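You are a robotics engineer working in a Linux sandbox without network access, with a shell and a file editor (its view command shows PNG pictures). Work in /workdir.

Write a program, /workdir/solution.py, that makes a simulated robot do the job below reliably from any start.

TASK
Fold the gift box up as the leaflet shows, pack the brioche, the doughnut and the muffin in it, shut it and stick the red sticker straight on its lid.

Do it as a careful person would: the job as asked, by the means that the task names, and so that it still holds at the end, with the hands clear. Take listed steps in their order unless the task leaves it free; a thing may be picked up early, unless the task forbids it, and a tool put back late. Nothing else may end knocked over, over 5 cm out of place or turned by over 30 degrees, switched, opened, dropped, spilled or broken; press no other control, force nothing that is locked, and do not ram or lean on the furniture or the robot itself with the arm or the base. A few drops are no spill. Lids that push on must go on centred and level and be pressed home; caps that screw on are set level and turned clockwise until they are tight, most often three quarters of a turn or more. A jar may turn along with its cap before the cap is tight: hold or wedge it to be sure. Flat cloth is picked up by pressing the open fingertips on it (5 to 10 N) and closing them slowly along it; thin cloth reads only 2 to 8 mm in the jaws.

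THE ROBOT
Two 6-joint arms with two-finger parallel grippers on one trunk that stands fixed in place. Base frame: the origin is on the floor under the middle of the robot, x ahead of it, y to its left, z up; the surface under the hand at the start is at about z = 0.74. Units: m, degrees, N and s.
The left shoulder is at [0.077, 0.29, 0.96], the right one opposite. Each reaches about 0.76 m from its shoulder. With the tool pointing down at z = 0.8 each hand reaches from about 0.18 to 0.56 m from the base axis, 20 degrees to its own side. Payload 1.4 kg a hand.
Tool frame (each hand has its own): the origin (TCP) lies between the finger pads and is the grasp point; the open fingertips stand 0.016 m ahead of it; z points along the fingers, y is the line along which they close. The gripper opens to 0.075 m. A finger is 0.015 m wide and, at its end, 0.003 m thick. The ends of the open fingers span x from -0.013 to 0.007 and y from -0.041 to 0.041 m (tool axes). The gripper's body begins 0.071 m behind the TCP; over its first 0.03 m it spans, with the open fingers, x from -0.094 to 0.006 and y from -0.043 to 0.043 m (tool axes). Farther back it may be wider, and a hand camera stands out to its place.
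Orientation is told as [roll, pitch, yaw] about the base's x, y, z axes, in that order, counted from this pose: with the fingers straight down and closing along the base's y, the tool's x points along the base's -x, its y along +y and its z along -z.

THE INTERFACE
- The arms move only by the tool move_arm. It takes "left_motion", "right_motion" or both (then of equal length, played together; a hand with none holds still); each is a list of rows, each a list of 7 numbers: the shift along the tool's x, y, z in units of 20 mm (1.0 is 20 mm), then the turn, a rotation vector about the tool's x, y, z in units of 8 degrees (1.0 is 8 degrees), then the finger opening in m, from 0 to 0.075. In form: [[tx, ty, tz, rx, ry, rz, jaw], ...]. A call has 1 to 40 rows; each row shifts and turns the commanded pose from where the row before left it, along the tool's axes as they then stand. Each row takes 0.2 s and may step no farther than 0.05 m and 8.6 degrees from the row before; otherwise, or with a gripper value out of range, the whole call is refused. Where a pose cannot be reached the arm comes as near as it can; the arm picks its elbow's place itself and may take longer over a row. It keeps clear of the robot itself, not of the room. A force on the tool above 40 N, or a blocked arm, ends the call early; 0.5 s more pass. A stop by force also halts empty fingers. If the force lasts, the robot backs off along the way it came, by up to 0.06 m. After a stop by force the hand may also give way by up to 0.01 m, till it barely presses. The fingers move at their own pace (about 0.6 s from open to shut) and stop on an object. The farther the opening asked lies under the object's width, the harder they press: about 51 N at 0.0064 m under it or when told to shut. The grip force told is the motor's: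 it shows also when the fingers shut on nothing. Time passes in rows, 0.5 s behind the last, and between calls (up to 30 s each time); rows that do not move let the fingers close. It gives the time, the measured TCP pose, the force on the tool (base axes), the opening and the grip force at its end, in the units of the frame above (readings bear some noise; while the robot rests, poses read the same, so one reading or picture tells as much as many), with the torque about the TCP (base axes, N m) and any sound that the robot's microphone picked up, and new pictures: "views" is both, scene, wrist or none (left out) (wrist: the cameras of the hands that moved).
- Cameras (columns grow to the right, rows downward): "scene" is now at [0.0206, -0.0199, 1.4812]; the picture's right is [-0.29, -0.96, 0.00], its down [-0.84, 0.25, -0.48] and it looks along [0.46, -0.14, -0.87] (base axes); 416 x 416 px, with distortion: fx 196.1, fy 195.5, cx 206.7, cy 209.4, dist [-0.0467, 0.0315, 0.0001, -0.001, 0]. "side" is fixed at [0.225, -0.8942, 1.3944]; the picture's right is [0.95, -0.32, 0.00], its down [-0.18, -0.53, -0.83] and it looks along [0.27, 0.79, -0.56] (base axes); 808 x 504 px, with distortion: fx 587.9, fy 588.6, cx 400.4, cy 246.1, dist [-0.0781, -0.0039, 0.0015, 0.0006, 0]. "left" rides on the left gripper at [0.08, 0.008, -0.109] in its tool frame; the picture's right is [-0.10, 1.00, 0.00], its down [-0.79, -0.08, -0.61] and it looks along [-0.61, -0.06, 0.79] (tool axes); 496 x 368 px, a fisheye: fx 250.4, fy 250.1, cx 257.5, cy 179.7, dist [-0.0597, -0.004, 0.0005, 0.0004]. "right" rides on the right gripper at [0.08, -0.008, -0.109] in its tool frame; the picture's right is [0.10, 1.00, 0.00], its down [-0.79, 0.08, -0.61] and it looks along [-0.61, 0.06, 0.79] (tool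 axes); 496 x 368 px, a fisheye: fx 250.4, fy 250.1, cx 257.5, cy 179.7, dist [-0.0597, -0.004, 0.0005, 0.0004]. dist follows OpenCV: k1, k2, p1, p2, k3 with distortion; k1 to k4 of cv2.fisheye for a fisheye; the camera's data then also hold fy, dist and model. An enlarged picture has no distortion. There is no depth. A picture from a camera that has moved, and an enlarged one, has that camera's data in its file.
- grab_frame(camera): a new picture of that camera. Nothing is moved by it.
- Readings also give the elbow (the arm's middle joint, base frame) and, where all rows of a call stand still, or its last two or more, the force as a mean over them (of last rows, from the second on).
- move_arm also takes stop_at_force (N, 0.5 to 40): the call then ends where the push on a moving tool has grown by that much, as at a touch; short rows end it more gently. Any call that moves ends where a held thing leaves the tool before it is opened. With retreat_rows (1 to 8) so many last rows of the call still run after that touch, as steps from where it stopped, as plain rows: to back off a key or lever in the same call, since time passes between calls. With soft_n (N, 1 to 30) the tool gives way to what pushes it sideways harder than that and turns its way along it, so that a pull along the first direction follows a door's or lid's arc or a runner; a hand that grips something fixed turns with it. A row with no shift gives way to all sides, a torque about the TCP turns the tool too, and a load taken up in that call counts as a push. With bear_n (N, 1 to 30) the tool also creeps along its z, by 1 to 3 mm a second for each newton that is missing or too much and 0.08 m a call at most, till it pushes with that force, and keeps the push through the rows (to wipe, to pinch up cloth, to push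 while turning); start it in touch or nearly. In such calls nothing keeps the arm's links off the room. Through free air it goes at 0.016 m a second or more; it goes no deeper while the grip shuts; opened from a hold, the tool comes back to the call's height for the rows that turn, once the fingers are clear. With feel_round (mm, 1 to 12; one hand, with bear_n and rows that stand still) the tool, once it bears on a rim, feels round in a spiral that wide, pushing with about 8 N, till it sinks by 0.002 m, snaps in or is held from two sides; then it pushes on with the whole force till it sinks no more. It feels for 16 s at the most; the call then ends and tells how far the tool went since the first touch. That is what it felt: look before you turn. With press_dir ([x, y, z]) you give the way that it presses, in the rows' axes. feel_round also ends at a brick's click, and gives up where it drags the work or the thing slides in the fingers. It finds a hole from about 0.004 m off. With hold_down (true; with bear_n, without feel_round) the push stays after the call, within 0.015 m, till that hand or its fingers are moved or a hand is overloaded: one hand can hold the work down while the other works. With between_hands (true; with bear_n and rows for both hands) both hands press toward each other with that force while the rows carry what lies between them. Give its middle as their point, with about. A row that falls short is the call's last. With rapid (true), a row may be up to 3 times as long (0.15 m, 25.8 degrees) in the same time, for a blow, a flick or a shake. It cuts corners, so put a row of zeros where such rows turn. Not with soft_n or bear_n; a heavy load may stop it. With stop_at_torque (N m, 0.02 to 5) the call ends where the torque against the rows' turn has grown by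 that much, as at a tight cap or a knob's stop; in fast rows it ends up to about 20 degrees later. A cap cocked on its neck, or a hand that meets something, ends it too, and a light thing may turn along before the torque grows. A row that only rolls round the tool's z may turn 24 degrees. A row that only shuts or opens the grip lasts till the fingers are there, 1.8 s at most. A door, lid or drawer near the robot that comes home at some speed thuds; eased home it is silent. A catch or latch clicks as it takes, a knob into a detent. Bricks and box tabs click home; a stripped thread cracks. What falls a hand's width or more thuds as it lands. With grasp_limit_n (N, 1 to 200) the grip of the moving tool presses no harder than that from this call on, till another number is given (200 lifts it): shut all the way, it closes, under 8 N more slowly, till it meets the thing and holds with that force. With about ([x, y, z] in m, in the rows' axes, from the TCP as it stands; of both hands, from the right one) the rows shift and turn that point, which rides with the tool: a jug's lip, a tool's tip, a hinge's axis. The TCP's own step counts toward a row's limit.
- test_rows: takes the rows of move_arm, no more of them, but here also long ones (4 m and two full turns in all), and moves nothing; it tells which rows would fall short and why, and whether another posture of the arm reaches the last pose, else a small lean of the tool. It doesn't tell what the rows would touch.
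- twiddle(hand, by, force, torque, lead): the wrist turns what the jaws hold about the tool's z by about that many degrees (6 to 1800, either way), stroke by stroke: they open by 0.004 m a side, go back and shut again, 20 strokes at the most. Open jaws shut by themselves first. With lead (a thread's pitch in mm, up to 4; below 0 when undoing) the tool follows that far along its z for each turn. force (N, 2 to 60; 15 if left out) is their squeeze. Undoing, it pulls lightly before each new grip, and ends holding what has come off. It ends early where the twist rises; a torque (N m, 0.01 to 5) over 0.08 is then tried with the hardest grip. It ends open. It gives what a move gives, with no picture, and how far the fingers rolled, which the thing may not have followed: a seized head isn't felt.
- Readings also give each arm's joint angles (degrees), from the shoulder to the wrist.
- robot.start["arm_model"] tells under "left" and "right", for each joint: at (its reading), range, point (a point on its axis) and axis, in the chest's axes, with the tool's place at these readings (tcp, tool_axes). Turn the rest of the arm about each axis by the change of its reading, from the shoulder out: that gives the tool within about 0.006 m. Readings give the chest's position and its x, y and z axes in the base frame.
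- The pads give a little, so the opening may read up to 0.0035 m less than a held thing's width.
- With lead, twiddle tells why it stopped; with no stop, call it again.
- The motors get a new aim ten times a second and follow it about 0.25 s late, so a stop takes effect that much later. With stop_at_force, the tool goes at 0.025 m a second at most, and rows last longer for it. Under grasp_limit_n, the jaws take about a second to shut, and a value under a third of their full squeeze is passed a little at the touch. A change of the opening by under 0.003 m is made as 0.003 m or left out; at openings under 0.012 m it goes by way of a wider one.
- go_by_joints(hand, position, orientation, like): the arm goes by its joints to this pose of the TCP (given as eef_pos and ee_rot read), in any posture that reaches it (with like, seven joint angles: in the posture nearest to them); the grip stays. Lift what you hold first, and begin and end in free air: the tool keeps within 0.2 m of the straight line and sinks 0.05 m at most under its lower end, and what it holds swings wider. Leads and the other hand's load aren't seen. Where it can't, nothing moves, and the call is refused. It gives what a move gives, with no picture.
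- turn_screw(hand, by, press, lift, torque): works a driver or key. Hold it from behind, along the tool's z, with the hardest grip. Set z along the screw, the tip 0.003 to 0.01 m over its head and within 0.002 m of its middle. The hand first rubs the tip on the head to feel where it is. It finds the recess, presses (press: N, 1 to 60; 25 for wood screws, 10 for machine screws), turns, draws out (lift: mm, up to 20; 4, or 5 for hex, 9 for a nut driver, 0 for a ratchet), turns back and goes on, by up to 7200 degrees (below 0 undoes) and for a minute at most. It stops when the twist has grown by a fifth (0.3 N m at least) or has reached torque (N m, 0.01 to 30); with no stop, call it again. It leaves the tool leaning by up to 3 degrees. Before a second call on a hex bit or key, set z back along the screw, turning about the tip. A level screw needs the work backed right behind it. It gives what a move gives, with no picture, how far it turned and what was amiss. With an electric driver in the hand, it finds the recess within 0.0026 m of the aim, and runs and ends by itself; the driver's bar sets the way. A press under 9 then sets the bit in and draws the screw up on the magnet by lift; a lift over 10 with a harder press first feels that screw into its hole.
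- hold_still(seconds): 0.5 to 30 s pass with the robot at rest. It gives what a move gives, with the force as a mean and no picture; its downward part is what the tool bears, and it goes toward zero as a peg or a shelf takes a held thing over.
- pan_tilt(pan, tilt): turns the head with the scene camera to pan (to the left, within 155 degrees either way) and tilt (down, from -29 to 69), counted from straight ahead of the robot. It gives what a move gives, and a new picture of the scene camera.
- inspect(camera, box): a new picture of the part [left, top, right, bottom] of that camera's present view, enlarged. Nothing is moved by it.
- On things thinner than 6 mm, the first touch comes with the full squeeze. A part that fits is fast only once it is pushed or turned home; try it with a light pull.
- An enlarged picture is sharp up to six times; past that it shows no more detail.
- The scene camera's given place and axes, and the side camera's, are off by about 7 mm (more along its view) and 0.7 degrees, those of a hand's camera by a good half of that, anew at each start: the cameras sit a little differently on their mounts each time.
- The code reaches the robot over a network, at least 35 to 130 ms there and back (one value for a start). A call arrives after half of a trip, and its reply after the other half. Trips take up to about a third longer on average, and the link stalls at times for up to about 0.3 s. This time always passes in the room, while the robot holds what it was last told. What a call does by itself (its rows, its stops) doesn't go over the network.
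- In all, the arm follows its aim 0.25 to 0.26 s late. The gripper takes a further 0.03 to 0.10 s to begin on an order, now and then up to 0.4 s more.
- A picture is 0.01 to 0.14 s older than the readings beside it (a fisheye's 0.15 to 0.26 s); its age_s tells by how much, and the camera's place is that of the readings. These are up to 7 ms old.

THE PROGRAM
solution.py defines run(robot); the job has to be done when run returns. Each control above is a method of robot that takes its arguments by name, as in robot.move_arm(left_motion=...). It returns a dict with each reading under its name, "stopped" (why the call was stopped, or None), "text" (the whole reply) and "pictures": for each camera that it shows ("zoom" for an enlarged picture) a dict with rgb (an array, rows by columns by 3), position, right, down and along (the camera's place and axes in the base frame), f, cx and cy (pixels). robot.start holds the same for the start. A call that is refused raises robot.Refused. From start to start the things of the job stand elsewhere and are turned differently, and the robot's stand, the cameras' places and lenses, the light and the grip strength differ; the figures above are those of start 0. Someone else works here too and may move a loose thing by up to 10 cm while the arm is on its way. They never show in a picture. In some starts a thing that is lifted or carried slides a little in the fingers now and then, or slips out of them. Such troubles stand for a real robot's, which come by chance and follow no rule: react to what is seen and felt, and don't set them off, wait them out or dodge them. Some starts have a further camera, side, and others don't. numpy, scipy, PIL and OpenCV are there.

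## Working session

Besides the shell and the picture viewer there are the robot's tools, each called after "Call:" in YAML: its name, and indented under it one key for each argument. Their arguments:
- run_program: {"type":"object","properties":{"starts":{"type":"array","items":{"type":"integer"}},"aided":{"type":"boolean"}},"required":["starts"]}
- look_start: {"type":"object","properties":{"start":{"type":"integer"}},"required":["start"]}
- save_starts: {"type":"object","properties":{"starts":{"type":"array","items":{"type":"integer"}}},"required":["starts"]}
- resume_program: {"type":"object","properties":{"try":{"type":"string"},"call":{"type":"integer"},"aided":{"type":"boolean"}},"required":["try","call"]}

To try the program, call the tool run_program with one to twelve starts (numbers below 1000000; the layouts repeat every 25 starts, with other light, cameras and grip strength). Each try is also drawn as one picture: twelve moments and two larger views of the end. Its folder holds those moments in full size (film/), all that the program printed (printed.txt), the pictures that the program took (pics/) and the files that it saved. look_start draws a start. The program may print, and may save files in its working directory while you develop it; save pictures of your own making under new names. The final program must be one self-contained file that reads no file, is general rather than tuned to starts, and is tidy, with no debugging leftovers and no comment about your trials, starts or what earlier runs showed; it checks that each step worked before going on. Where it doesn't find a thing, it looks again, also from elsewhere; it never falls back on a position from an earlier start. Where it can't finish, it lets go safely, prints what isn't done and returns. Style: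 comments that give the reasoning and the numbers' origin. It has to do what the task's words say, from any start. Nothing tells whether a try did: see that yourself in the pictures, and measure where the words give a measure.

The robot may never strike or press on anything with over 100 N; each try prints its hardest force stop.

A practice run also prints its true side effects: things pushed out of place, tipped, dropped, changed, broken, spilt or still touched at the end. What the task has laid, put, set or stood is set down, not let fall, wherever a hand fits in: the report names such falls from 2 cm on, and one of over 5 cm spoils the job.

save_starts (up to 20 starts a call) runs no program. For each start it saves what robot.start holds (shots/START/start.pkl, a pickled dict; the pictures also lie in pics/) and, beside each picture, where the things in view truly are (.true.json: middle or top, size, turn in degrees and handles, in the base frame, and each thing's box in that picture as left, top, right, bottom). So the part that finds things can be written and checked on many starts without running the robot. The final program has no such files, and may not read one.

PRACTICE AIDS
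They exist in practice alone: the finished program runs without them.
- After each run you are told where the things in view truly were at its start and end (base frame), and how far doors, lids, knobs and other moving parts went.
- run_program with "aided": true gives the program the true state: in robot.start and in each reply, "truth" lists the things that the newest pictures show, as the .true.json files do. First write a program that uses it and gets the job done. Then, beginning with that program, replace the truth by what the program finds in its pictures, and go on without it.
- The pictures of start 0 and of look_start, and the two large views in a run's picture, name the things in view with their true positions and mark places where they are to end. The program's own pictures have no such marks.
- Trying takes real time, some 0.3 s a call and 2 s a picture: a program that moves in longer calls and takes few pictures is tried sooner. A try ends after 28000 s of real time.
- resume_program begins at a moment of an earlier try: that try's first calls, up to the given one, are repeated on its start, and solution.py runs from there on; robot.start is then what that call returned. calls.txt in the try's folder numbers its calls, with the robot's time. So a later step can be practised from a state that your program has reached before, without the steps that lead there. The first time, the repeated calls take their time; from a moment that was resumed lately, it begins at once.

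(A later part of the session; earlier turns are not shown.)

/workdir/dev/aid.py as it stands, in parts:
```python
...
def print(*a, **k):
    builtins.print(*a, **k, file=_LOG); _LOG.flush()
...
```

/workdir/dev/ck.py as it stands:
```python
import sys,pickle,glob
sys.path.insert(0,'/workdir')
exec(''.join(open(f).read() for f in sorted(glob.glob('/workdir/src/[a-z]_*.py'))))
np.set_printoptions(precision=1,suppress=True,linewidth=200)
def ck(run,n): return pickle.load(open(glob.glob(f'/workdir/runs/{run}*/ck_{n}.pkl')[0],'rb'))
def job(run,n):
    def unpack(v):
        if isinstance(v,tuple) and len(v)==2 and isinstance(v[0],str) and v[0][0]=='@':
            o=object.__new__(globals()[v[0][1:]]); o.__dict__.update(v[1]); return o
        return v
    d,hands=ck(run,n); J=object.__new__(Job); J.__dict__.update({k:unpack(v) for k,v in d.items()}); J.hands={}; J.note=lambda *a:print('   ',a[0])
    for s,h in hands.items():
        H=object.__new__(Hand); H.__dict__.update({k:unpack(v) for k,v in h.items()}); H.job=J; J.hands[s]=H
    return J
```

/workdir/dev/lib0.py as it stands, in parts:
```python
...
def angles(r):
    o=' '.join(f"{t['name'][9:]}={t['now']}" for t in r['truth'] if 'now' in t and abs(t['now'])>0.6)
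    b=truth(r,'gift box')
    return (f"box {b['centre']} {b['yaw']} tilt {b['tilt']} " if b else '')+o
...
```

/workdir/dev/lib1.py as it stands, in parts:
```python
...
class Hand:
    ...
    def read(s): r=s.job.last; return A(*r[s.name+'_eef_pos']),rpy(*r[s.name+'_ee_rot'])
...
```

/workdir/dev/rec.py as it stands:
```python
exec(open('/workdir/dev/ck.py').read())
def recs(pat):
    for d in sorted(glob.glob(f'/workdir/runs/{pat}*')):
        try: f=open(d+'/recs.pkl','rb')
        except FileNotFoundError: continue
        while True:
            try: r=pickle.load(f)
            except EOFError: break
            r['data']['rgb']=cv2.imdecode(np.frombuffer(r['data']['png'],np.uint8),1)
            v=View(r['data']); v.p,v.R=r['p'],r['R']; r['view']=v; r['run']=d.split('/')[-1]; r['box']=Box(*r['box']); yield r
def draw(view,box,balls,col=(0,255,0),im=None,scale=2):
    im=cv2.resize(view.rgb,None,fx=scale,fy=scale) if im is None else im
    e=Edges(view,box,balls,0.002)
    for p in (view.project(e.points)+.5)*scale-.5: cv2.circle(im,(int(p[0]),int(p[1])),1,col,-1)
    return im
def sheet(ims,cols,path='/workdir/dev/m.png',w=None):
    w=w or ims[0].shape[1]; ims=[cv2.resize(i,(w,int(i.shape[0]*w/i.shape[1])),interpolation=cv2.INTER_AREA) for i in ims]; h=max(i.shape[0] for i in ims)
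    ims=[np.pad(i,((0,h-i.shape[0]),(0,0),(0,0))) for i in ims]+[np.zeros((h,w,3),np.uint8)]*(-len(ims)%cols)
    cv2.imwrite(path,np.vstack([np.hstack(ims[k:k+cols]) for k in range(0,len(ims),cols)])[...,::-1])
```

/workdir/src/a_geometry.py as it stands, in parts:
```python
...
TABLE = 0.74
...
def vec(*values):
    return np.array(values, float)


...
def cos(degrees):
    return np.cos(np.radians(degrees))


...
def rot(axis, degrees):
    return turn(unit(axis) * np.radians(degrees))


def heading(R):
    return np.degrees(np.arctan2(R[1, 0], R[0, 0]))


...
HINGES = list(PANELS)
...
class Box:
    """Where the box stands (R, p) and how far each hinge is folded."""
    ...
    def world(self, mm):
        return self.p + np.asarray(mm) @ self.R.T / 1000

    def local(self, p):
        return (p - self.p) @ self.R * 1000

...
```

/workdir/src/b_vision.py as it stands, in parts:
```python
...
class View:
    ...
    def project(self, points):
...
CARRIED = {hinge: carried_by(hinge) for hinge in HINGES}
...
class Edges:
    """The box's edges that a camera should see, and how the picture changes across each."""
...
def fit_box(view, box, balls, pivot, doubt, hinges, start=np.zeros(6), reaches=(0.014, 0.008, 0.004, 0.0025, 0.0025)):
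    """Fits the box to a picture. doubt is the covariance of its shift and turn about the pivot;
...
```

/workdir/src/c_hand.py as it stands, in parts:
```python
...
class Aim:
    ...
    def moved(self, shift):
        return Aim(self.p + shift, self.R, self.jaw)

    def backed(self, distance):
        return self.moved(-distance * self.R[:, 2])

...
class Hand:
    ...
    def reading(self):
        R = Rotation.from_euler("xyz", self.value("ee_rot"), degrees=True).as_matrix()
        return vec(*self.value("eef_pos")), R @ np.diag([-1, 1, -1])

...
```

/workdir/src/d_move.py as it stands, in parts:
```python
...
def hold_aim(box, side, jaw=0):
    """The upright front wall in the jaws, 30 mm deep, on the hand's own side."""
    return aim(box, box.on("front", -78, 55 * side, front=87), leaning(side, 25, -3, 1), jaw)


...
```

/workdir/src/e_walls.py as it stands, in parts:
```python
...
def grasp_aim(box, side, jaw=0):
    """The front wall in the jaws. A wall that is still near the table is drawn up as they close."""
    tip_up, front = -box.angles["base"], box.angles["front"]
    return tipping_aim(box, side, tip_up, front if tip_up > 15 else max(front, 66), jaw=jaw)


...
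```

```bash
cd /workdir && cat > dev/t1.py <<'E'
exec(open('/workdir/dev/rec.py').read())
ims=[]
for r in recs('062_start4'):
    if r['kind'] in('right','left') and r['count'] in range(30,216):
        v=r['view']; b=r['box']; print(r['count'],r['kind'],b.local(r['tcp']),b.p[:2]*1000,round(heading(b.R),1),vec(*r['tbox']['centre'][:2])*1000,r['tbox']['yaw']+90,round(r['true']['front'],1))
        if r['count'] in (44,164,212) or len(ims)<0:
            c=v.project(b.world((-80,35*(1 if r['kind']=='left' else -1),0))).astype(int); im=draw(v,b,r['balls'],scale=2); ims.append(im[max(0,2*c[1]-200):2*c[1]+200,max(0,2*c[0]-250):2*c[0]+250])
sheet(ims,3,w=500)
E
python3 dev/t1.py | awk 'NR%2==0'; grep -n . runs/062_start4/calls.txt | sed -n '39,49p' | cut -c1-150
```

```text
44 right [-73.9 -34.1  23. ] [367.4 -98.5] 14.7 [370. -87.] 15.0 0.0
56 right [-76.  -36.2  22.6] [364.9 -98.7] 14.7 [368. -87.] 15.0 0.1
68 right [-73.7 -35.6  23.9] [ 362.5 -100. ] 14.7 [365. -89.] 15.0 0.1
80 right [-74.9 -35.8  22.4] [ 360.7 -100.9] 14.7 [364. -90.] 15.0 0.1
92 right [-75.2 -36.2  22.7] [ 357.8 -102.3] 14.7 [361. -91.] 15.0 0.1
104 right [-74.6 -35.4  23.3] [ 354.5 -103.7] 14.7 [357. -92.] 15.0 0.0
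116 right [-73.  -33.7  23.7] [ 350.8 -104.9] 14.7 [354. -94.] 15.0 0.0
128 right [-74.7 -35.4  23. ] [ 346.8 -105.8] 14.7 [350. -95.] 15.0 0.1
140 right [-75.1 -36.2  24. ] [ 341.9 -107.2] 14.6 [345. -96.] 15.0 0.0
152 right [-74.6 -35.3  24.1] [ 333.8 -108.8] 14.4 [337. -98.] 15.0 0.1
164 right [-75.2 -35.4  23.7] [ 327.9 -110.3] 14.2 [331. -99.] 15.0 0.1
176 right [-74.6 -35.2  23.2] [ 321.5 -111.7] 14.1 [ 325. -101.] 15.0 0.1
199 right [  -5.3 -203.1   43.1] [ 315.8 -113.4] 13.9 [ 319. -102.] 14.0 0.1
212 left [-74.7  32.8  25.9] [ 328.8 -100.9] 22.9 [332. -90.] 23.0 0.1
39:39 51.2 s grab_frame
40:40 52.0 s move_arm
41:41 52.8 s move_arm
42:42 53.6 s move_arm
43:43 54.4 s move_arm
44:44 54.4 s grab_frame
45:45 56.4 s move_arm
46:46 62.0 s move_arm
47:47 64.0 s move_arm
48:48 65.6 s move_arm
49:49 65.6 s inspect
```

```bash
cd /workdir && sed -n '/STEP 2/,/STEP 3/p' runs/062_start18/log.txt | cut -c1-130 | head -14; echo; sed -n '/STEP 2/,/STEP 3/p' runs/062_start16/log.txt | cut -c1-130 | head -14; for s in 4 10 14 21; do grep -E ' (grasped|first|deep|70|held) ' runs/062_start$s/log.txt | cut -c1-110; done
```

```text
== #154 234s real 270s STEP 2 raise the back wall try 0
#155   survey share 0.74 sd [1.  0.4 1.9] moved [-2 0 0] off[-4 -7] 0.2 base=-3(0) back=2(0) front=81(71)
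#155 234s station [ 330. -100.] -15 cost 6.1 free 6.1  
#155 234s spots [[78.0, 137.0], [76.0, -135.0]] 16  
#168 256s slid err[18 -2 5] w=0.0 F[-2 1 4] box[7 -3 1] 0 t0 front=71
#170   survey share 0.93 sd [0.4 0.5 2.3] moved [5 -6 0] off[1 -7] 0.7 
#170 257s station [ 335. -106.] -15 cost 0.1 free 0.1  
Trying to raise the back wall: the left hand does not have the card.
   at check_grip:1345 < pinch:1340 < grasp_front:1537 < bend_back:1555 < raise_back:1630 front=40
== #198 300s real 352s STEP 2 raise the back wall try 1
#199   survey share 0.60 sd [0.4 0.3 1.7] moved [-3 -1 0] off[2 -7] 0.2 base=-31(0) back=-3(-0) front=108(40)
#200   survey share 0.86 sd [0.3 0.3 1.5] moved [-4 -1 0] off[2 -7] 0.2 base=-3(0) back=-2(-0) front=32(40)
#200 300s station [ 330.6 -106.7] -15 cost 0.0 free 0.0  
#209   look left share 0.64 d [-11 -9 -5] [-1 0 2] sd [0.8 1.1 1.3] 

== #82 129s real 157s STEP 2 raise the back wall try 0
#83 129s station [390.  20.] -22 cost 4.5 free 4.5  
#83 129s spots [[-2.0, 203.0], [164.0, -130.0]] 18  
#93 146s slid err[-4 3 0] w=0.0 F[2 -1 6] box[4 1 1] 0 t0 front=70
#95 148s station [392.9  20. ] -22 cost 0.0 free 0.0  
#110 172s grasped err[2 0 -1] w=1.6 F[-1 1 0] box[-1 -3 1] 1 t0 front=73
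#115 182s first err[-6 -5 -1] w=1.6 F[-1 -2 0] box[34 -5 51] 4 t63 front=43 back=62
#119 187s deep err[0 1 0] w=74.5 F[1 1 0] box[10 -6 27] 2 t30 front=55 back=30
#121 194s 70 err[-12 -3 -5] w=2.0 F[-4 -2 2] box[27 -9 40] 6 t48 front=25 back=48
#126 205s carried [366. 100.] -38 err[1 0 -1] w=2.3 F[-1 0 1] box[76 -9 48] 2 t53 front=36 back=51 lid=3
#129 215s held err[-1 -3 -5] w=1.2 F[-3 -5 12] box[167 -13 18] -0 t20 front=128 back=23 lid=-3
#131 218s open err[-2 -6 -4] w=59.7 F[0 0 0] box[81 -16 27] 2 t29 front=58 back=30
Trying to raise the back wall: the right hand does not have the card.
   at check_grip:1345 < pinch:1340 < bend_back:1593 < raise_back:1630 front=58 back=30
#275 390s grasped err[2 0 -1] w=1.2 F[1 0 0] box[0 0 1] 1 t0 front=68
#280 399s first err[-3 3 -1] w=1.2 F[0 2 0] box[38 3 52] -2 t68 front=38 back=67
#283 403s deep err[0 1 1] w=75.0 F[1 0 1] box[13 4 29] -2 t32 front=52 back=32
#285 410s 70 err[3 2 5] w=1.4 F[-3 5 6] box[37 5 48] -3 t65 front=3 back=50
#295 432s held err[5 -4 12] w=1.2 F[2 -2 8] box[95 0 36] -0 t150 back=142 lid=8
#198 312s grasped err[1 1 -1] w=1.4 F[0 0 1] box[0 0 1] -0 t1 front=76
#203 322s first err[0 -1 -3] w=1.4 F[-1 2 -3] box[40 -1 52] -0 t77 front=28 back=77
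#207 327s deep err[0 0 -1] w=74.8 F[0 0 1] box[11 -1 33] -0 t38 front=49 back=38
#209 333s 70 err[1 -3 0] w=1.7 F[-2 -1 2] box[35 -2 49] 1 t68 front=4 back=68
#219 357s held err[4 -1 4] w=1.7 F[3 -1 11] box[106 1 35] -4 t152 back=143 lid=9
#409   !! ['stopped in row 1 (left hand): the held thing left the tool; the commanded pose is now the measured
#114 166s grasped err[0 1 -2] w=1.2 F[0 2 0] box[1 3 1] 0 t0 front=67
#119 175s first err[-5 4 -3] w=1.2 F[-2 2 0] box[41 4 51] -1 t73 front=34 back=72
#122 180s deep err[1 0 1] w=75.0 F[1 0 1] box[13 5 31] -1 t36 front=54 back=36
#124 186s 70 err[2 2 1] w=1.8 F[-4 2 6] box[38 5 49] -2 t68 front=4 back=36
#134 210s held err[1 -3 7] w=1.8 F[4 -1 12] box[97 -1 35] 0 t153 back=143 lid=9 outerL=-4
#134 202s grasped err[0 -1 -1] w=1.1 F[-1 0 -1] box[0 1 2] -0 t1 front=75
#139 211s first err[0 1 -3] w=1.1 F[0 -1 -2] box[41 1 52] -1 t75 front=30 back=75
#143 216s deep err[1 -1 0] w=74.7 F[1 0 1] box[12 2 32] -1 t37 front=50 back=37
#145 223s 70 err[2 1 0] w=1.5 F[-1 2 1] box[36 2 49] -2 t68 front=3 back=68
#154 246s held err[2 2 5] w=1.5 F[1 2 9] box[95 2 36] 2 t152 back=143 lid=9 beL=-3
```

```bash
cd /workdir && sed -n '1,215p' src/b_vision.py
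```

```text
# ---------------------------------------------------------------- pictures

class View:
    """A picture and its camera; the columns of R are the picture's right, down and line of sight."""

    def __init__(self, picture):
        self.data, self.rgb = picture, picture["rgb"]
        self.p = vec(*picture["position"])
        self.R = np.stack([picture["right"], picture["down"], picture["along"]], 1).astype(float)
        self.focal = vec(picture["f"], picture.get("fy", picture["f"]))
        self.centre = vec(picture["cx"], picture["cy"])

    def move(self, R, t):
        self.p, self.R = R @ self.p + t, R @ self.R
        return self

    def project(self, points):
        d = (points - self.p) @ self.R
        flat, k = d[..., :2] / np.maximum(d[..., 2:], 1e-3), self.data.get("dist")
        if k is not None:
            r = np.linalg.norm(flat, axis=-1, keepdims=True) + 1e-9
            if self.data["model"] == "fisheye":
                angle = np.arctan(r)
                flat = flat * angle * np.polyval([*k[::-1], 1], angle**2) / r
            else:
                # The two tangential terms are under half a pixel and are left out.
                flat = flat * np.polyval([k[4], k[1], k[0], 1], r**2)
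        return flat * self.focal + self.centre

    def rays(self, pixels):
        """Directions through pixels of an enlarged picture, which has no distortion."""
        flat = (np.asarray(pixels, float) - self.centre) / self.focal
        return unit(np.concatenate([flat, np.ones_like(flat[..., :1])], -1) @ self.R.T)

    def on_level(self, pixels, z):
        rays = self.rays(pixels)
        return self.p + rays * (z - self.p[2]) / rays[..., 2:]

    def colours(self, points, image):
        pixels = self.project(points).astype(np.float32).reshape(len(points), -1, 2)
        found = cv2.remap(image, pixels[..., 0], pixels[..., 1], cv2.INTER_LINEAR)
        return found.reshape(points.shape[:-1] + image.shape[2:])

    def plan(self, centre, half, cell):
        """The picture laid out on the level plane through centre: a grid of points, and their colours."""
        steps = np.arange(-round(half / cell), round(half / cell) + 1) * cell
        points = centre + steps[:, None, None] * U + steps[:, None] * V
        return points, self.colours(points, self.rgb).astype(np.float32)


def is_pink(rgb):
    """Pink has more red than green, and, unlike wood or pastry, about as much blue as green."""
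    r, g, b = np.moveaxis(rgb.astype(np.float32), -1, 0)
    tone = (r - g) / (r + g + 20)
    return (tone > 0.045) & (tone < 0.33) & (b > 0.82 * g)


def is_green(rgb):
    r, g, b = np.moveaxis(rgb, -1, 0)
    return (g > 1.12 * r) & (g > 1.05 * b)


def outline_samples():
    """Points every 4 mm along all panels' outlines: owner, place, direction and outward normal."""
    rows = []
    for owner, (_, _, outline) in enumerate(PANELS.values()):
        corners = np.c_[outline, np.zeros(len(outline))] / 1000
        following = np.roll(corners, -1, 0)
        up = unit(np.cross(corners, following).sum(0))
        for a, b in zip(corners, following):
            count = int(np.linalg.norm(b - a) / 0.004 + 0.3)
            rows += [(owner, a + (b - a) * (k + 0.5) / count, unit(b - a), np.cross(unit(b - a), up))
                     for k in range(count)]
    return [np.array(column) for column in zip(*rows)]


def carried_by(hinge):
    """Which panels move when this hinge turns."""
    def hangs_on(name):
        return name is not None and (name == hinge or hangs_on(PANELS[name][0]))
    return np.array([hangs_on(name) for name in PANELS])


OWNER, EDGE_AT, EDGE_ALONG, EDGE_OUT = outline_samples()
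CARRIED = {hinge: carried_by(hinge) for hinge in HINGES}


def placed_frames(box):
    frames = panel_frames(box.angles).values()
    return np.array([box.R @ R for R, _ in frames]), np.array([box.p + box.R @ t for _, t in frames])


def first_panel(frames, eye, rays):
    """The panel that each ray meets first, or -1."""
    nearest, who = np.full(len(rays), np.inf), np.full(len(rays), -1)
    for index, (R, t, mask) in enumerate(zip(*frames, MASKS.values())):
        origin, d = (eye - t) @ R, rays @ R
        along = -origin[2] / np.where(np.abs(d[:, 2]) < 1e-9, 1e-9, d[:, 2])
        cell = np.clip(np.round((origin[:2] + along[:, None] * d[:, :2]) * 2000 + 550), 0, 1099).astype(int)
        hit = mask[cell[:, 0], cell[:, 1]] & (along > 0) & (along < nearest)
        nearest[hit], who[hit] = along[hit], index
    return who


def hidden(eye, points, balls):
    """Whether one of the balls, or the plate under the robot's shoulders, hides each point from the eye."""
    centres, radii = balls
    rays, offsets = unit(points - eye), centres - eye
    along = rays @ offsets.T
    miss = np.sum(offsets**2, 1) - along**2
    by_ball = (miss < radii**2) & (along > 0.05) & (along < np.linalg.norm(points - eye, axis=-1)[..., None])
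    by_plate = (eye[2] > PLATE_TOP) & (eye[0] + rays[..., 0] * (PLATE_TOP - eye[2]) / rays[..., 2] < PLATE_FRONT + 0.012)
    return by_ball.any(-1) | by_plate & (points[..., 2] < PLATE_TOP)


class Edges:
    """The box's edges that a camera should see, and how the picture changes across each."""

    def __init__(self, view, box, balls, reach, only=None):
        Rs, ts = frames = placed_frames(box)
        index = np.arange(len(OWNER)) if only is None else np.flatnonzero(only[OWNER])
        R = Rs[OWNER[index]]
        points = np.einsum("nij,nj->ni", R, EDGE_AT[index]) + ts[OWNER[index]]
        sight = unit(points - view.p)
        across = unit(np.cross(sight, np.einsum("nij,nj->ni", R, EDGE_ALONG[index])) + 1e-12)
        facing = np.einsum("nij,nj,ni->n", R, EDGE_OUT[index], across)
        across *= np.sign(facing)[:, None]
        behind = first_panel(frames, view.p, points + 0.003 * across - view.p)
        seen = first_panel(frames, view.p, points - 0.0012 * across - view.p) == OWNER[index]
        # Two panels that lie nearly parallel are lit alike and show no edge between them.
        seen &= (behind < 0) | (np.abs(np.sum(Rs[behind][:, :, 2] * R[:, :, 2], 1)) < 0.97)
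        pixel = view.project(points)
        seen &= (pixel > 4).all(1) & (pixel < np.array(view.rgb.shape[1::-1]) - 4).all(1)
        seen &= (np.abs(facing) > 0.15) & ~hidden(view.p, points, balls)
        self.index, self.points, self.across = index[seen], points[seen], across[seen]
        self.outline = behind[seen] < 0
        # The card is 1.5 mm thick, so its outline stands out from its middle plane.
        self.proud = 0.00075 * np.abs(np.sum(R[seen][:, :, 2] * self.across, 1))
        self.offsets = np.linspace(-1, 1, 61) * (reach + 0.004)
        self.strength = np.zeros((seen.sum(), 61))
        if seen.any():
            self.measure(view, reach)

    def measure(self, view, reach):
        if not hasattr(view, "smooth"):
            view.smooth = cv2.GaussianBlur(view.rgb.astype(np.float32), (0, 0), 0.8)
        line = self.points[:, None] + (self.proud[:, None] + self.offsets)[..., None] * self.across[:, None]
        rgb = view.colours(line, view.smooth)
        pixel = np.median(np.linalg.norm(self.points - view.p, axis=1)) / view.focal[0]
        gap = int(np.clip(np.ceil(max(0.001, 1.8 * pixel) / (self.offsets[1] - self.offsets[0])), 1, 12))
        inside, outside = rgb[:, :-2 * gap], rgb[:, 2 * gap:]
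        red = (inside[..., 0] - inside[..., 1]) - (outside[..., 0] - outside[..., 1])
        against_room = np.where(is_pink(outside), 0, np.maximum(red, 0) / (inside[..., 0] + 10))
        shade = np.abs(np.log((inside.sum(-1) + 10) / (outside.sum(-1) + 10)))
        against_card = np.where(is_pink(outside), np.maximum(shade - 0.02, 0), 0)
        step = np.where(self.outline[:, None], against_room, against_card) * is_pink(inside)
        self.strength[:, gap:-gap] = step
        self.strength[:, np.abs(self.offsets) > reach + 0.002] = 0
        self.gap = gap

    def found(self, reach):
        """How far out each edge was found, and how much that is to be trusted."""
        best = (np.sqrt(self.strength) * np.exp(-0.5 * (self.offsets / reach)**2)).argmax(1)[:, None]
        window = np.clip(best + np.arange(-2 * self.gap, 2 * self.gap + 1), 0, 60)
        strength = np.take_along_axis(self.strength, window, 1)
        weight = np.maximum(strength - 0.5 * strength.max(1, keepdims=True), 0)
        offset = (weight * self.offsets[window]).sum(1) / (weight.sum(1) + 1e-9)
        return offset, np.minimum(strength.max(1) / 0.08, 1)


def fit_box(view, box, balls, pivot, doubt, hinges, start=np.zeros(6), reaches=(0.014, 0.008, 0.004, 0.0025, 0.0025)):
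    """Fits the box to a picture. doubt is the covariance of its shift and turn about the pivot;
    hinges gives the spread of each angle in degrees. Returns the box, the shift and turn, the
    covariance of all that was fitted, and the share of the edges that were found in place."""
    names = list(hinges)
    prior = np.zeros((6 + len(names),) * 2)
    prior[:6, :6] = np.linalg.inv(doubt)
    prior[6:, 6:] = np.diag(1 / np.radians([hinges[name] for name in names])**2)

    def changed(x):
        angles = {name: box.angles[name] + np.degrees(change) for name, change in zip(names, x[6:])}
        return Box(turn(x[3:6]) @ box.R, pivot + x[:3] + turn(x[3:6]) @ (box.p - pivot), {**box.angles, **angles})

    x = np.r_[start, np.zeros(len(names))]
    fitted = changed(x)
    for reach in reaches:
        edges = Edges(view, fitted, balls, reach)
        if len(edges.index) < 12:
            return box, np.zeros(6), np.linalg.inv(prior), 0
        offset, trust = edges.found(reach)
        target = edges.points + offset[:, None] * edges.across
        owner = OWNER[edges.index]
        for _ in range(4):
            Rs, ts = placed_frames(fitted)
            points = np.einsum("nij,nj->ni", Rs[owner], EDGE_AT[edges.index]) + ts[owner]
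            miss = np.sum((points - target) * edges.across, 1)
            columns = [edges.across, np.cross(points - pivot, edges.across)]
            for name in names:
                k, (axis, at) = list(PANELS).index(name), PANELS[name][1]
                spin = Rs[k] @ np.cross(np.eye(3)[axis], W) * np.sign(at)
                motion = np.cross(spin, points - ts[k] - Rs[k][:, axis] * at / 1000)
                columns.append((np.sum(motion * edges.across, 1) * CARRIED[name][owner])[:, None])
            J = np.hstack(columns)
            # Neighbouring samples share their errors, hence 1.5 mm each though an edge is found to 0.3 mm.
            weight = trust / (1 + (miss / max(0.0008, reach / 4))**2) / 0.0015**2
            information = prior + J.T @ (J * weight[:, None])
            x -= np.linalg.solve(information, J.T @ (weight * miss) + prior @ x)
            fitted = changed(x)
    share = np.mean(((trust > 0.3) & (np.abs(miss) < 0.0015))[edges.outline]) if edges.outline.any() else 0
    return fitted, x[:6], np.linalg.inv(information), share


def scan_hinge(view, box, balls, name, low, high):
```

```bash
cd /workdir && sed -n '215,275p' src/b_vision.py; cat > dev/t1.py <<'E'
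exec(open('/workdir/dev/rec.py').read())
def tb(r):
    t=r['tbox']; R,b=rot(W,t['yaw']+90),t['tilt'] if t['tilt']>8 else 0
    return Box(R,vec(*t['centre'][:2],TABLE)-R[:,0]*.052*(1-cos(b)),{**r['true'],'base':-b,'back':r['true'].get('back',0)-b})
ims=[]
for run,cs in (('062_start14',(294,)),('062_start21',(451,)),('062_start4',(444,)),('062_start18',(561,)),('062_start10',range(502,507)),('062_start18',range(178,190))):
    for r in recs(run):
        if r['count'] in cs and r['kind'] in('left','right','scene','trouble'):
            print(run,r['count'],r['kind'],r.get('ranges')); ims.append(draw(r['view'],r['box'],r['balls'])); 
            if len(cs)>1: break
sheet(ims,3,w=600)
E
python3 dev/t1.py
```

```text
def scan_hinge(view, box, balls, name, low, high):
    """The box with the angle at which the edges that hang on this hinge match the picture best."""
    def score(trial):
        edges = Edges(view, trial, balls, 0.002, CARRIED[name])
        return np.sum(np.minimum(edges.strength.max(1) / 0.08, 1) - 0.4) - abs(trial.angles[name] - box.angles[name]) / 15
    return max((Box(box.R, box.p, {**box.angles, name: angle}) for angle in np.arange(low, high + 1, 3.0)), key=score)


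def match_box(view, box, balls, pivot, doubt, ranges):
    """Like fit_box, where some hinges may stand anywhere in a range of angles."""
    spreads = {name: 10 if name in ranges else 0.5 if name == "base" else 2 for name in HINGES}
    best = fit_box(view, box, balls, pivot, doubt, spreads)
    # If that fails, the fit starts anew from far out along each main axis of the doubt.
    scale = vec(1, 1, 1, 0.15, 0.15, 0.15)
    values, axes = np.linalg.eigh(doubt * np.outer(scale, scale))
    for start in [np.zeros(6)] + [k * np.sqrt(values[n]) * axes[:, n] / scale for n in (5, 4, 3) for k in (2, -2)]:
        if best[3] < 0.5:
            fit = fit_box(view, box, balls, pivot, doubt, spreads, start, (0.03, 0.02, 0.012, 0.007, 0.004, 0.0025))
            best = max(best, fit, key=lambda fit: fit[3])
    scanned = best[0]
    for name, (low, high) in ranges.items():
        scanned = scan_hinge(view, scanned, balls, name, low, high)
    if any(abs(scanned.angles[name] - best[0].angles[name]) > 4 for name in ranges):
        box = Box(box.R, box.p, {**box.angles, **{name: scanned.angles[name] for name in ranges}})
        return fit_box(view, box, balls, pivot, doubt, spreads, best[1])
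    return best


def search_box(view, box, balls, turns, half):
    """The box, shifted and turned so that it covers as much pink and as little else as it can."""
    cell, side = 0.006, 60
    points, rgb = view.plan(box.p, half + cell * side, cell)
    pink = np.where(hidden(view.p, points, balls) | (rgb.sum(-1) == 0), 0, 2 * is_pink(rgb) - 1).astype(np.float32)
    surface, found = box.surface() - box.p, []
    for angle in turns:
        rays = box.p + surface @ rot(W, angle).T - view.p
        shadow = view.p + rays * (TABLE - view.p[2]) / rays[:, 2:] - box.p
        template = np.zeros((2 * side + 1,) * 2, np.float32)
        template[tuple(np.clip(np.round(shadow[:, :2] / cell).astype(int) + side, 0, 2 * side).T)] = 1
        match = cv2.matchTemplate(pink, cv2.morphologyEx(template, cv2.MORPH_CLOSE, np.ones((3, 3))), cv2.TM_CCORR)
        row, column = np.unravel_index(match.argmax(), match.shape)
        found.append((match.max(), Box(rot(W, angle) @ box.R, points[row + side, column + side], box.angles)))
    return max(found, key=lambda pair: pair[0])[1]


# Green over red and blue over red, each from and to. The card has about 0.77 and 0.8, the table 1.25 and 1.
PASTRIES = {"brioche": (0.42, 0.72, 0, 0.29), "doughnut": (0.86, 1.06, 0.6, 0.97), "muffin": (0.4, 0.74, 0.29, 0.58)}


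def find_pastry(view, name, near, half):
    """Where a round patch of the pastry's colour is, 50 mm across, and how clearly it stands out."""
    points, rgb = view.plan(near, half + 0.04, 0.002)
    r, g, b = np.moveaxis(cv2.GaussianBlur(rgb, (0, 0), 1), -1, 0)
    g_low, g_high, b_low, b_high = PASTRIES[name]
    mask = (g > g_low * r) & (g < g_high * r) & (b > b_low * r) & (b < b_high * r)
    if name == "doughnut":
        # The robot's own parts can have its hue, but are darker.
        mask &= g > 0.9 * np.median(g)
    radius = np.hypot(*np.mgrid[-20:21, -20:21]) * 2
    disc, ring = radius < 20, (radius > 32) & (radius < 41)
    score = cv2.filter2D(mask.astype(np.float32), -1, disc / disc.sum() - 2 * ring / ring.sum())[20:-20, 20:-20]
062_start14 294 left {'back': (50, 95), 'front_ear_left': (0, 100)}
062_start21 451 scene {}
062_start4 444 scene {'back': (50, 95)}
062_start18 561 right {'lid': (-9, 15)}
062_start10 503 right {'front': (60, 100)}
062_start18 180 left {}
```

View /workdir/dev/m.png

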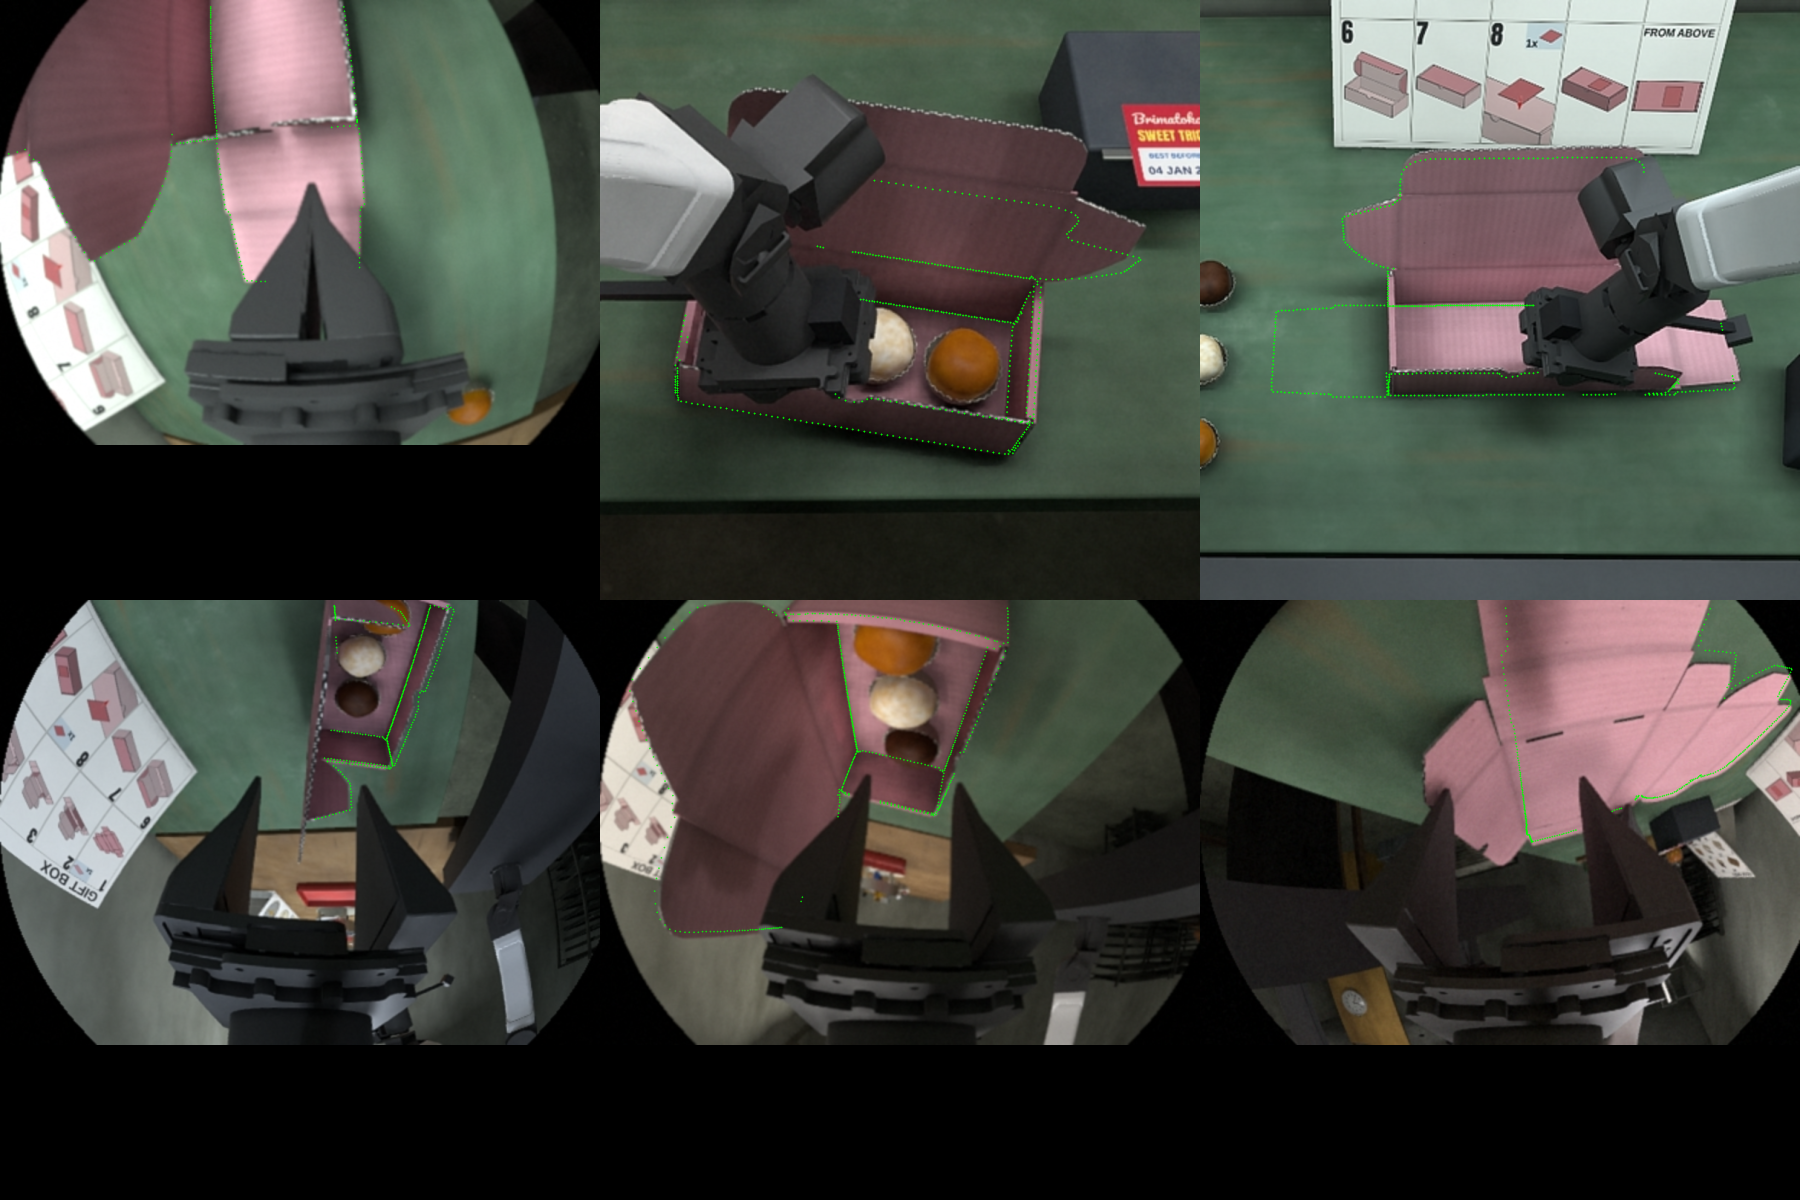

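```bash
cd /workdir && cat >> dev/rec.py <<'E'
def tb(r):
    t=r['tbox']; R,b=rot(W,t['yaw']+90),t['tilt'] if t['tilt']>8 else 0
    return Box(R,vec(*t['centre'][:2],TABLE)-R[:,0]*.052*(1-cos(b)),{**r['true'],'base':-b,'back':r['true'].get('back',0)-b})
E
cat > dev/t1.py <<'E'
exec(open('/workdir/dev/rec.py').read())
for r in recs('062_start18'):
    if 168<r['count']<200: print(r['count'],r['kind'],round(r['true']['front']),round(r['box'].angles['front']))
for run,c,name in (('062_start14',294,'front_ear_left'),('062_start18',561,'lid'),('062_start10',503,'front')):
    for r in recs(run):
        if r['count']==c:
            b=fit_box(r['view'],r['box'],r['balls'],r['tcp'],np.diag(np.r_[[.005]*3,[.015]*3]**2),{n:2 for n in HINGES})[0]
            lo,hi=r['ranges'][name]; out=[]
            for a in np.arange(lo,hi+1,3.):
                e=Edges(r['view'],Box(b.R,b.p,{**b.angles,name:a}),r['balls'],.002,CARRIED[name]); out.append(f"{a:.0f}:{np.sum(np.minimum(e.strength.max(1)/.08,1)-.4):.0f}/{len(e.index)}")
            print(name,round(r['true'][name]),*out)
E
python3 dev/t1.py; grep -A12 'STEP 5 .* try 0' runs/062_start10/log.txt | cut -c1-150 | head -8
```

```text
170 scene 71 81
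173 right 70 81
180 left 70 81
187 trouble 40 81
199 scene 40 81
front_ear_left 93 0:8/13 3:8/13 6:6/13 9:7/13 12:7/13 15:9/16 18:10/17 21:9/17 24:8/15 27:7/14 30:8/14 33:8/15 36:10/18 39:11/18 42:11/18 45:10/17 48:10/17 51:6/17 54:5/16 57:5/16 60:6/15 63:5/14 66:5/14 69:5/14 72:4/13 75:4/13 78:5/8 81:5/8 84:4/7 87:4/7 90:4/6 93:3/5 96:2/4 99:2/3
lid 0 -9:-17/212 -6:-32/152 -3:0/93 0:26/86 3:31/65 6:38/128 9:16/121 12:49/188 15:51/173
front 89 60:10/136 63:8/134 66:11/134 69:11/132 72:13/130 75:14/132 78:16/134 81:16/123 84:33/119 87:67/111 90:36/60 93:4/10 96:-1/5 99:0/0
== #500 775s real 1283s STEP 5 bend the lid's wings try 0
#501 775s station [420.   23.4] -2 cost 0.0 free 0.0  
Trying to bend the lid's wings: the right hand does not have the card.
   at check_grip:1345 < pinch:1340 < hold:1356 < move_box:1384 < bend_wings:1902 front=89 back=90 feL=90 beL=90 innerL=92 outerL=90 topL=88 feR=90 beR
== #518 799s real 1306s STEP 5 bend the lid's wings try 1
#519 799s station [420.   23.3] -2 cost 0.0 free 0.0  
Trying to bend the lid's wings: the right hand does not have the card.
   at check_grip:1345 < pinch:1340 < hold:1356 < move_box:1384 < bend_wings:1902 front=89 back=90 feL=90 beL=90 innerL=92 outerL=90 topL=88 feR=90 beR
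```

```bash
cd /workdir && cat > dev/t1.py <<'E'
exec(open('/workdir/dev/rec.py').read())
for r in recs('062_start10'):
    if r['count']>495 and r['kind'] in('right','scene'):
        b=r['box']; print(r['count'],r['kind'],b.local(r.get('tcp',b.p)),b.local(hold_aim(b,-1,40).backed(.045).p),b.p*1000,round(heading(b.R),1),tb(r).p*1000,heading(tb(r).R).round(),{k:round(v) for k,v in b.angles.items() if k in('front','back','lid','base')})
for r in recs('062_start18'):
    if r['count']==180: b=r['box']; print(b.local(r['tcp']),b.local(grasp_aim(b,1,62).moved(b.R@vec(-.004,0,-.002)).backed(.03).p))
E
python3 dev/t1.py; sed -n '500,512p' runs/062_start10/calls.txt | tr '\n' ';'; ls runs/062_start10/ck_5*
```

```text
500 scene [0. 0. 0.] [-56.3 -79.9  82.3] [420.   23.3 740. ] -2.2 [431.  28. 740.] -3.0 {'base': 0, 'front': 89, 'back': 88, 'lid': 0}
501 scene [0. 0. 0.] [-56.3 -79.9  82.3] [420.   23.3 740. ] -2.2 [431.  28. 740.] -3.0 {'base': 0, 'front': 89, 'back': 88, 'lid': 0}
503 right [-31.  -68.2 121.3] [-56.3 -79.9  82.3] [420.   23.4 740. ] -2.2 [431.  28. 740.] -3.0 {'base': 0, 'front': 89, 'back': 88, 'lid': 0}
519 scene [0. 0. 0.] [-56.3 -79.9  82.3] [420.   23.4 740. ] -2.2 [431.  28. 740.] -3.0 {'base': 0, 'front': 91, 'back': 88, 'lid': 0}
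521 right [-32.3 -68.1 124. ] [-56.3 -79.9  82.3] [420.   23.3 740. ] -2.2 [431.  28. 740.] -3.0 {'base': 0, 'front': 91, 'back': 88, 'lid': 0}
[-63.8 131.2  55.2] [-65.9 127.5  58.8]
500 775.7 s inspect;501 775.9 s inspect;502 782.3 s move_arm;503 782.4 s grab_frame;504 783.6 s move_arm;505 784.4 s move_arm;506 785.2 s move_arm;507 786.0 s move_arm;508 787.0 s move_arm;509 787.1 s inspect;510 787.2 s inspect;511 788.1 s move_arm;512 789.1 s move_arm;runs/062_start10/ck_500.pkl
runs/062_start10/ck_508.pkl
runs/062_start10/ck_518.pkl
runs/062_start10/ck_52.pkl
runs/062_start10/ck_526.pkl
runs/062_start10/ck_536.pkl
runs/062_start10/ck_56.pkl
```

```bash
cd /workdir && cat > dev/t1.py <<'E'
exec(open('/workdir/dev/ck.py').read())
import re
for run in ('062_start10',):
  for n in sorted(int(re.findall(r'ck_(\d+)',f)[0]) for f in glob.glob(f'/workdir/runs/{run}/ck_*.pkl')):
    if n<395: continue
    J=job(run,n); print(n,*[f"{h.name[0]}{np.round((h.reading()[0]-h.command[0])*1000)}" for h in J.hands.values()],end='; ')
E
python3 dev/t1.py; echo; grep -A1 -B3 '#409' runs/062_start10/log.txt | cut -c1-250
```

```text
397 l[ 1. -1. -0.] r[ -5. -21. -11.]; 399 l[ 4.  3. -1.] r[38. 22. 25.]; 400 l[2. 1. 1.] r[38. 22. 25.]; 405 l[  9. -10.   9.] r[39. 22. 25.]; 406 l[ 12. -18.  11.] r[39. 22. 25.]; 407 l[ 11. -21.  11.] r[38. 22. 25.]; 412 l[ 19. -19.  15.] r[38. 28. 28.]; 413 l[ 39. -30.  31.] r[38. 28. 28.]; 414 l[ 45. -34.  37.] r[38. 28. 28.]; 415 l[ 56. -39.  42.] r[38. 28. 28.]; 418 l[-1.  2. -2.] r[39. 28. 28.]; 419 l[-1. -4. -0.] r[39. 28. 28.]; 425 l[-1. -4. -0.] r[26. 11. 33.]; 437 l[-1.  1.  3.] r[ 15. -10. -28.]; 446 l[-0.  2.  2.] r[ 15. -10. -28.]; 448 l[-0.  3. -7.] r[ 15. -10. -28.]; 461 l[-1.  3.  3.] r[ 14. -10. -28.]; 469 l[3. 2. 4.] r[ 14. -10. -28.]; 471 l[-1.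  3. -5.] r[ 14. -10. -28.]; 486 l[-1.  6.  3.] r[ 14. -10. -28.]; 495 l[0. 2. 1.] r[ 14. -10. -28.]; 497 l[-4.  5. -4.] r[ 14. -10. -28.]; 500 l[1. 0. 1.] r[ 14. -10. -28.]; 508 l[1. 1. 2.] r[32. 17. 46.]; 518 l[-2.  0.  2.] r[ 16.  -9. -29.]; 526 l[-2.  0.  1.] r[30. 15. 49.]; 536 l[-3.  0.  4.] r[ 15. -11. -29.]; 
#405 652s over err[2 -4 0] w=39.4 F[0 -1 1] box[-2 -16 1] -2 t0 front=88 back=88 feL=90 beL=93 innerL=20 outerL=90 topL=102 feR=89 beR=89 innerR=92 outerR=90 topR=87
#406 654s low err[4 -4 3] w=26.2 F[0 -1 2] box[-2 -16 1] -2 t0 front=88 back=88 feL=89 beL=90 innerL=62 outerL=89 topL=101 feR=89 beR=89 innerR=92 outerR=90 topR=87
#407 655s squeezed err[4 -7 3] w=15.3 F[-1 1 5] box[-2 -15 1] -2 t0 front=88 back=88 feL=89 beL=89 innerL=70 outerL=89 topL=95 feR=89 beR=89 innerR=92 outerR=90 topR=87
#409   !! ['stopped in row 1 (left hand): the held thing left the tool; the commanded pose is now the measured one']
#412 661s pushed err[-9 -4 -6] w=6.5 F[-1 -3 4] box[-9 -8 1] -0 t0 front=89 back=88 feL=90 beL=90 innerL=105 outerL=90 topL=75 feR=89 beR=89 innerR=92 outerR=90 topR=87
```

```bash
cd /workdir && grep -n '!!' runs/06[12]_*/log.txt | grep -v click | cut -c1-200; grep -l 'left the tool' runs/0[45]*/log.txt runs/060*/log.txt 2>/dev/null | tr '\n' ' '
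```

```text
runs/061_start10/log.txt:35:#160   !! ["right hand out of reach, approached as far as the arm can: row 1 (row 1: the arm can't take that pose from this posture; short by 0.0 m and 3.0 degrees)"]
runs/061_start18/log.txt:25:#123   !! ["right hand out of reach, approached as far as the arm can: row 5 (row 5: the arm would meet the robot's body; short by 0.005 m and 1.0 degrees)"]
runs/061_start18/log.txt:31:#138   !! ["right hand out of reach, approached as far as the arm can: row 1 (row 1: the arm would meet the robot's body; short by 0.019 m and 0.0 degrees)"]
runs/062_start10/log.txt:73:#291   !! ['the left forearm leant on something, up to 5 N']
runs/062_start10/log.txt:74:#292   !! ['the left forearm leant on something, up to 7 N']
runs/062_start10/log.txt:75:#293   !! ['the left forearm leant on something, up to 6 N']
runs/062_start10/log.txt:76:#294   !! ['the left forearm leant on something, up to 6 N']
runs/062_start10/log.txt:78:#295   !! ['the left forearm leant on something, up to 6 N']
runs/062_start10/log.txt:92:#323   !! ["right hand out of reach, approached as far as the arm can: row 1 (row 1: the arm can't take that pose from this posture; short by 0.0 m and 3.0 degrees)"]
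runs/062_start10/log.txt:110:#409   !! ['stopped in row 1 (left hand): the held thing left the tool; the commanded pose is now the measured one']
runs/062_start18/log.txt:17:#70   !! ['stopped in row 6 (left hand): the force on the tool passed its limit at 40 N (the readings are from after the stop); the commanded pose is now the measured one']
runs/062_start21/log.txt:57:#218   !! ['the left forearm leant on something, up to 4 N']
runs/062_start21/log.txt:58:#219   !! ['the left forearm leant on something, up to 6 N']
runs/062_start21/log.txt:59:#220   !! ['the left forearm leant on something, up to 6 N']
runs/062_start21/log.txt:61:#221   !! ['the left forearm leant on something, up to 5 N']
runs/062_start21/log.txt:63:#226   !! ['the left forearm leant on something, up to 4 N']
runs/062_start21/log.txt:97:#320   !! ['stopped in row 1 (right hand): the force on the tool passed its limit at 40 N (the readings are from after the stop); the commanded pose is now the measured one
runs/062_start4/log.txt:81:#369   !! ['the right forearm leant on something, up to 4 N']
runs/062_start4/log.txt:82:#370   !! ['the right forearm leant on something, up to 4 N']
runs/062_start4/log.txt:83:#371   !! ['the right forearm leant on something, up to 4 N']
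runs/062_start4/log.txt:85:#372   !! ['the right forearm leant on something, up to 4 N']
runs/050_start18/log.txt runs/053_start18/log.txt 
```

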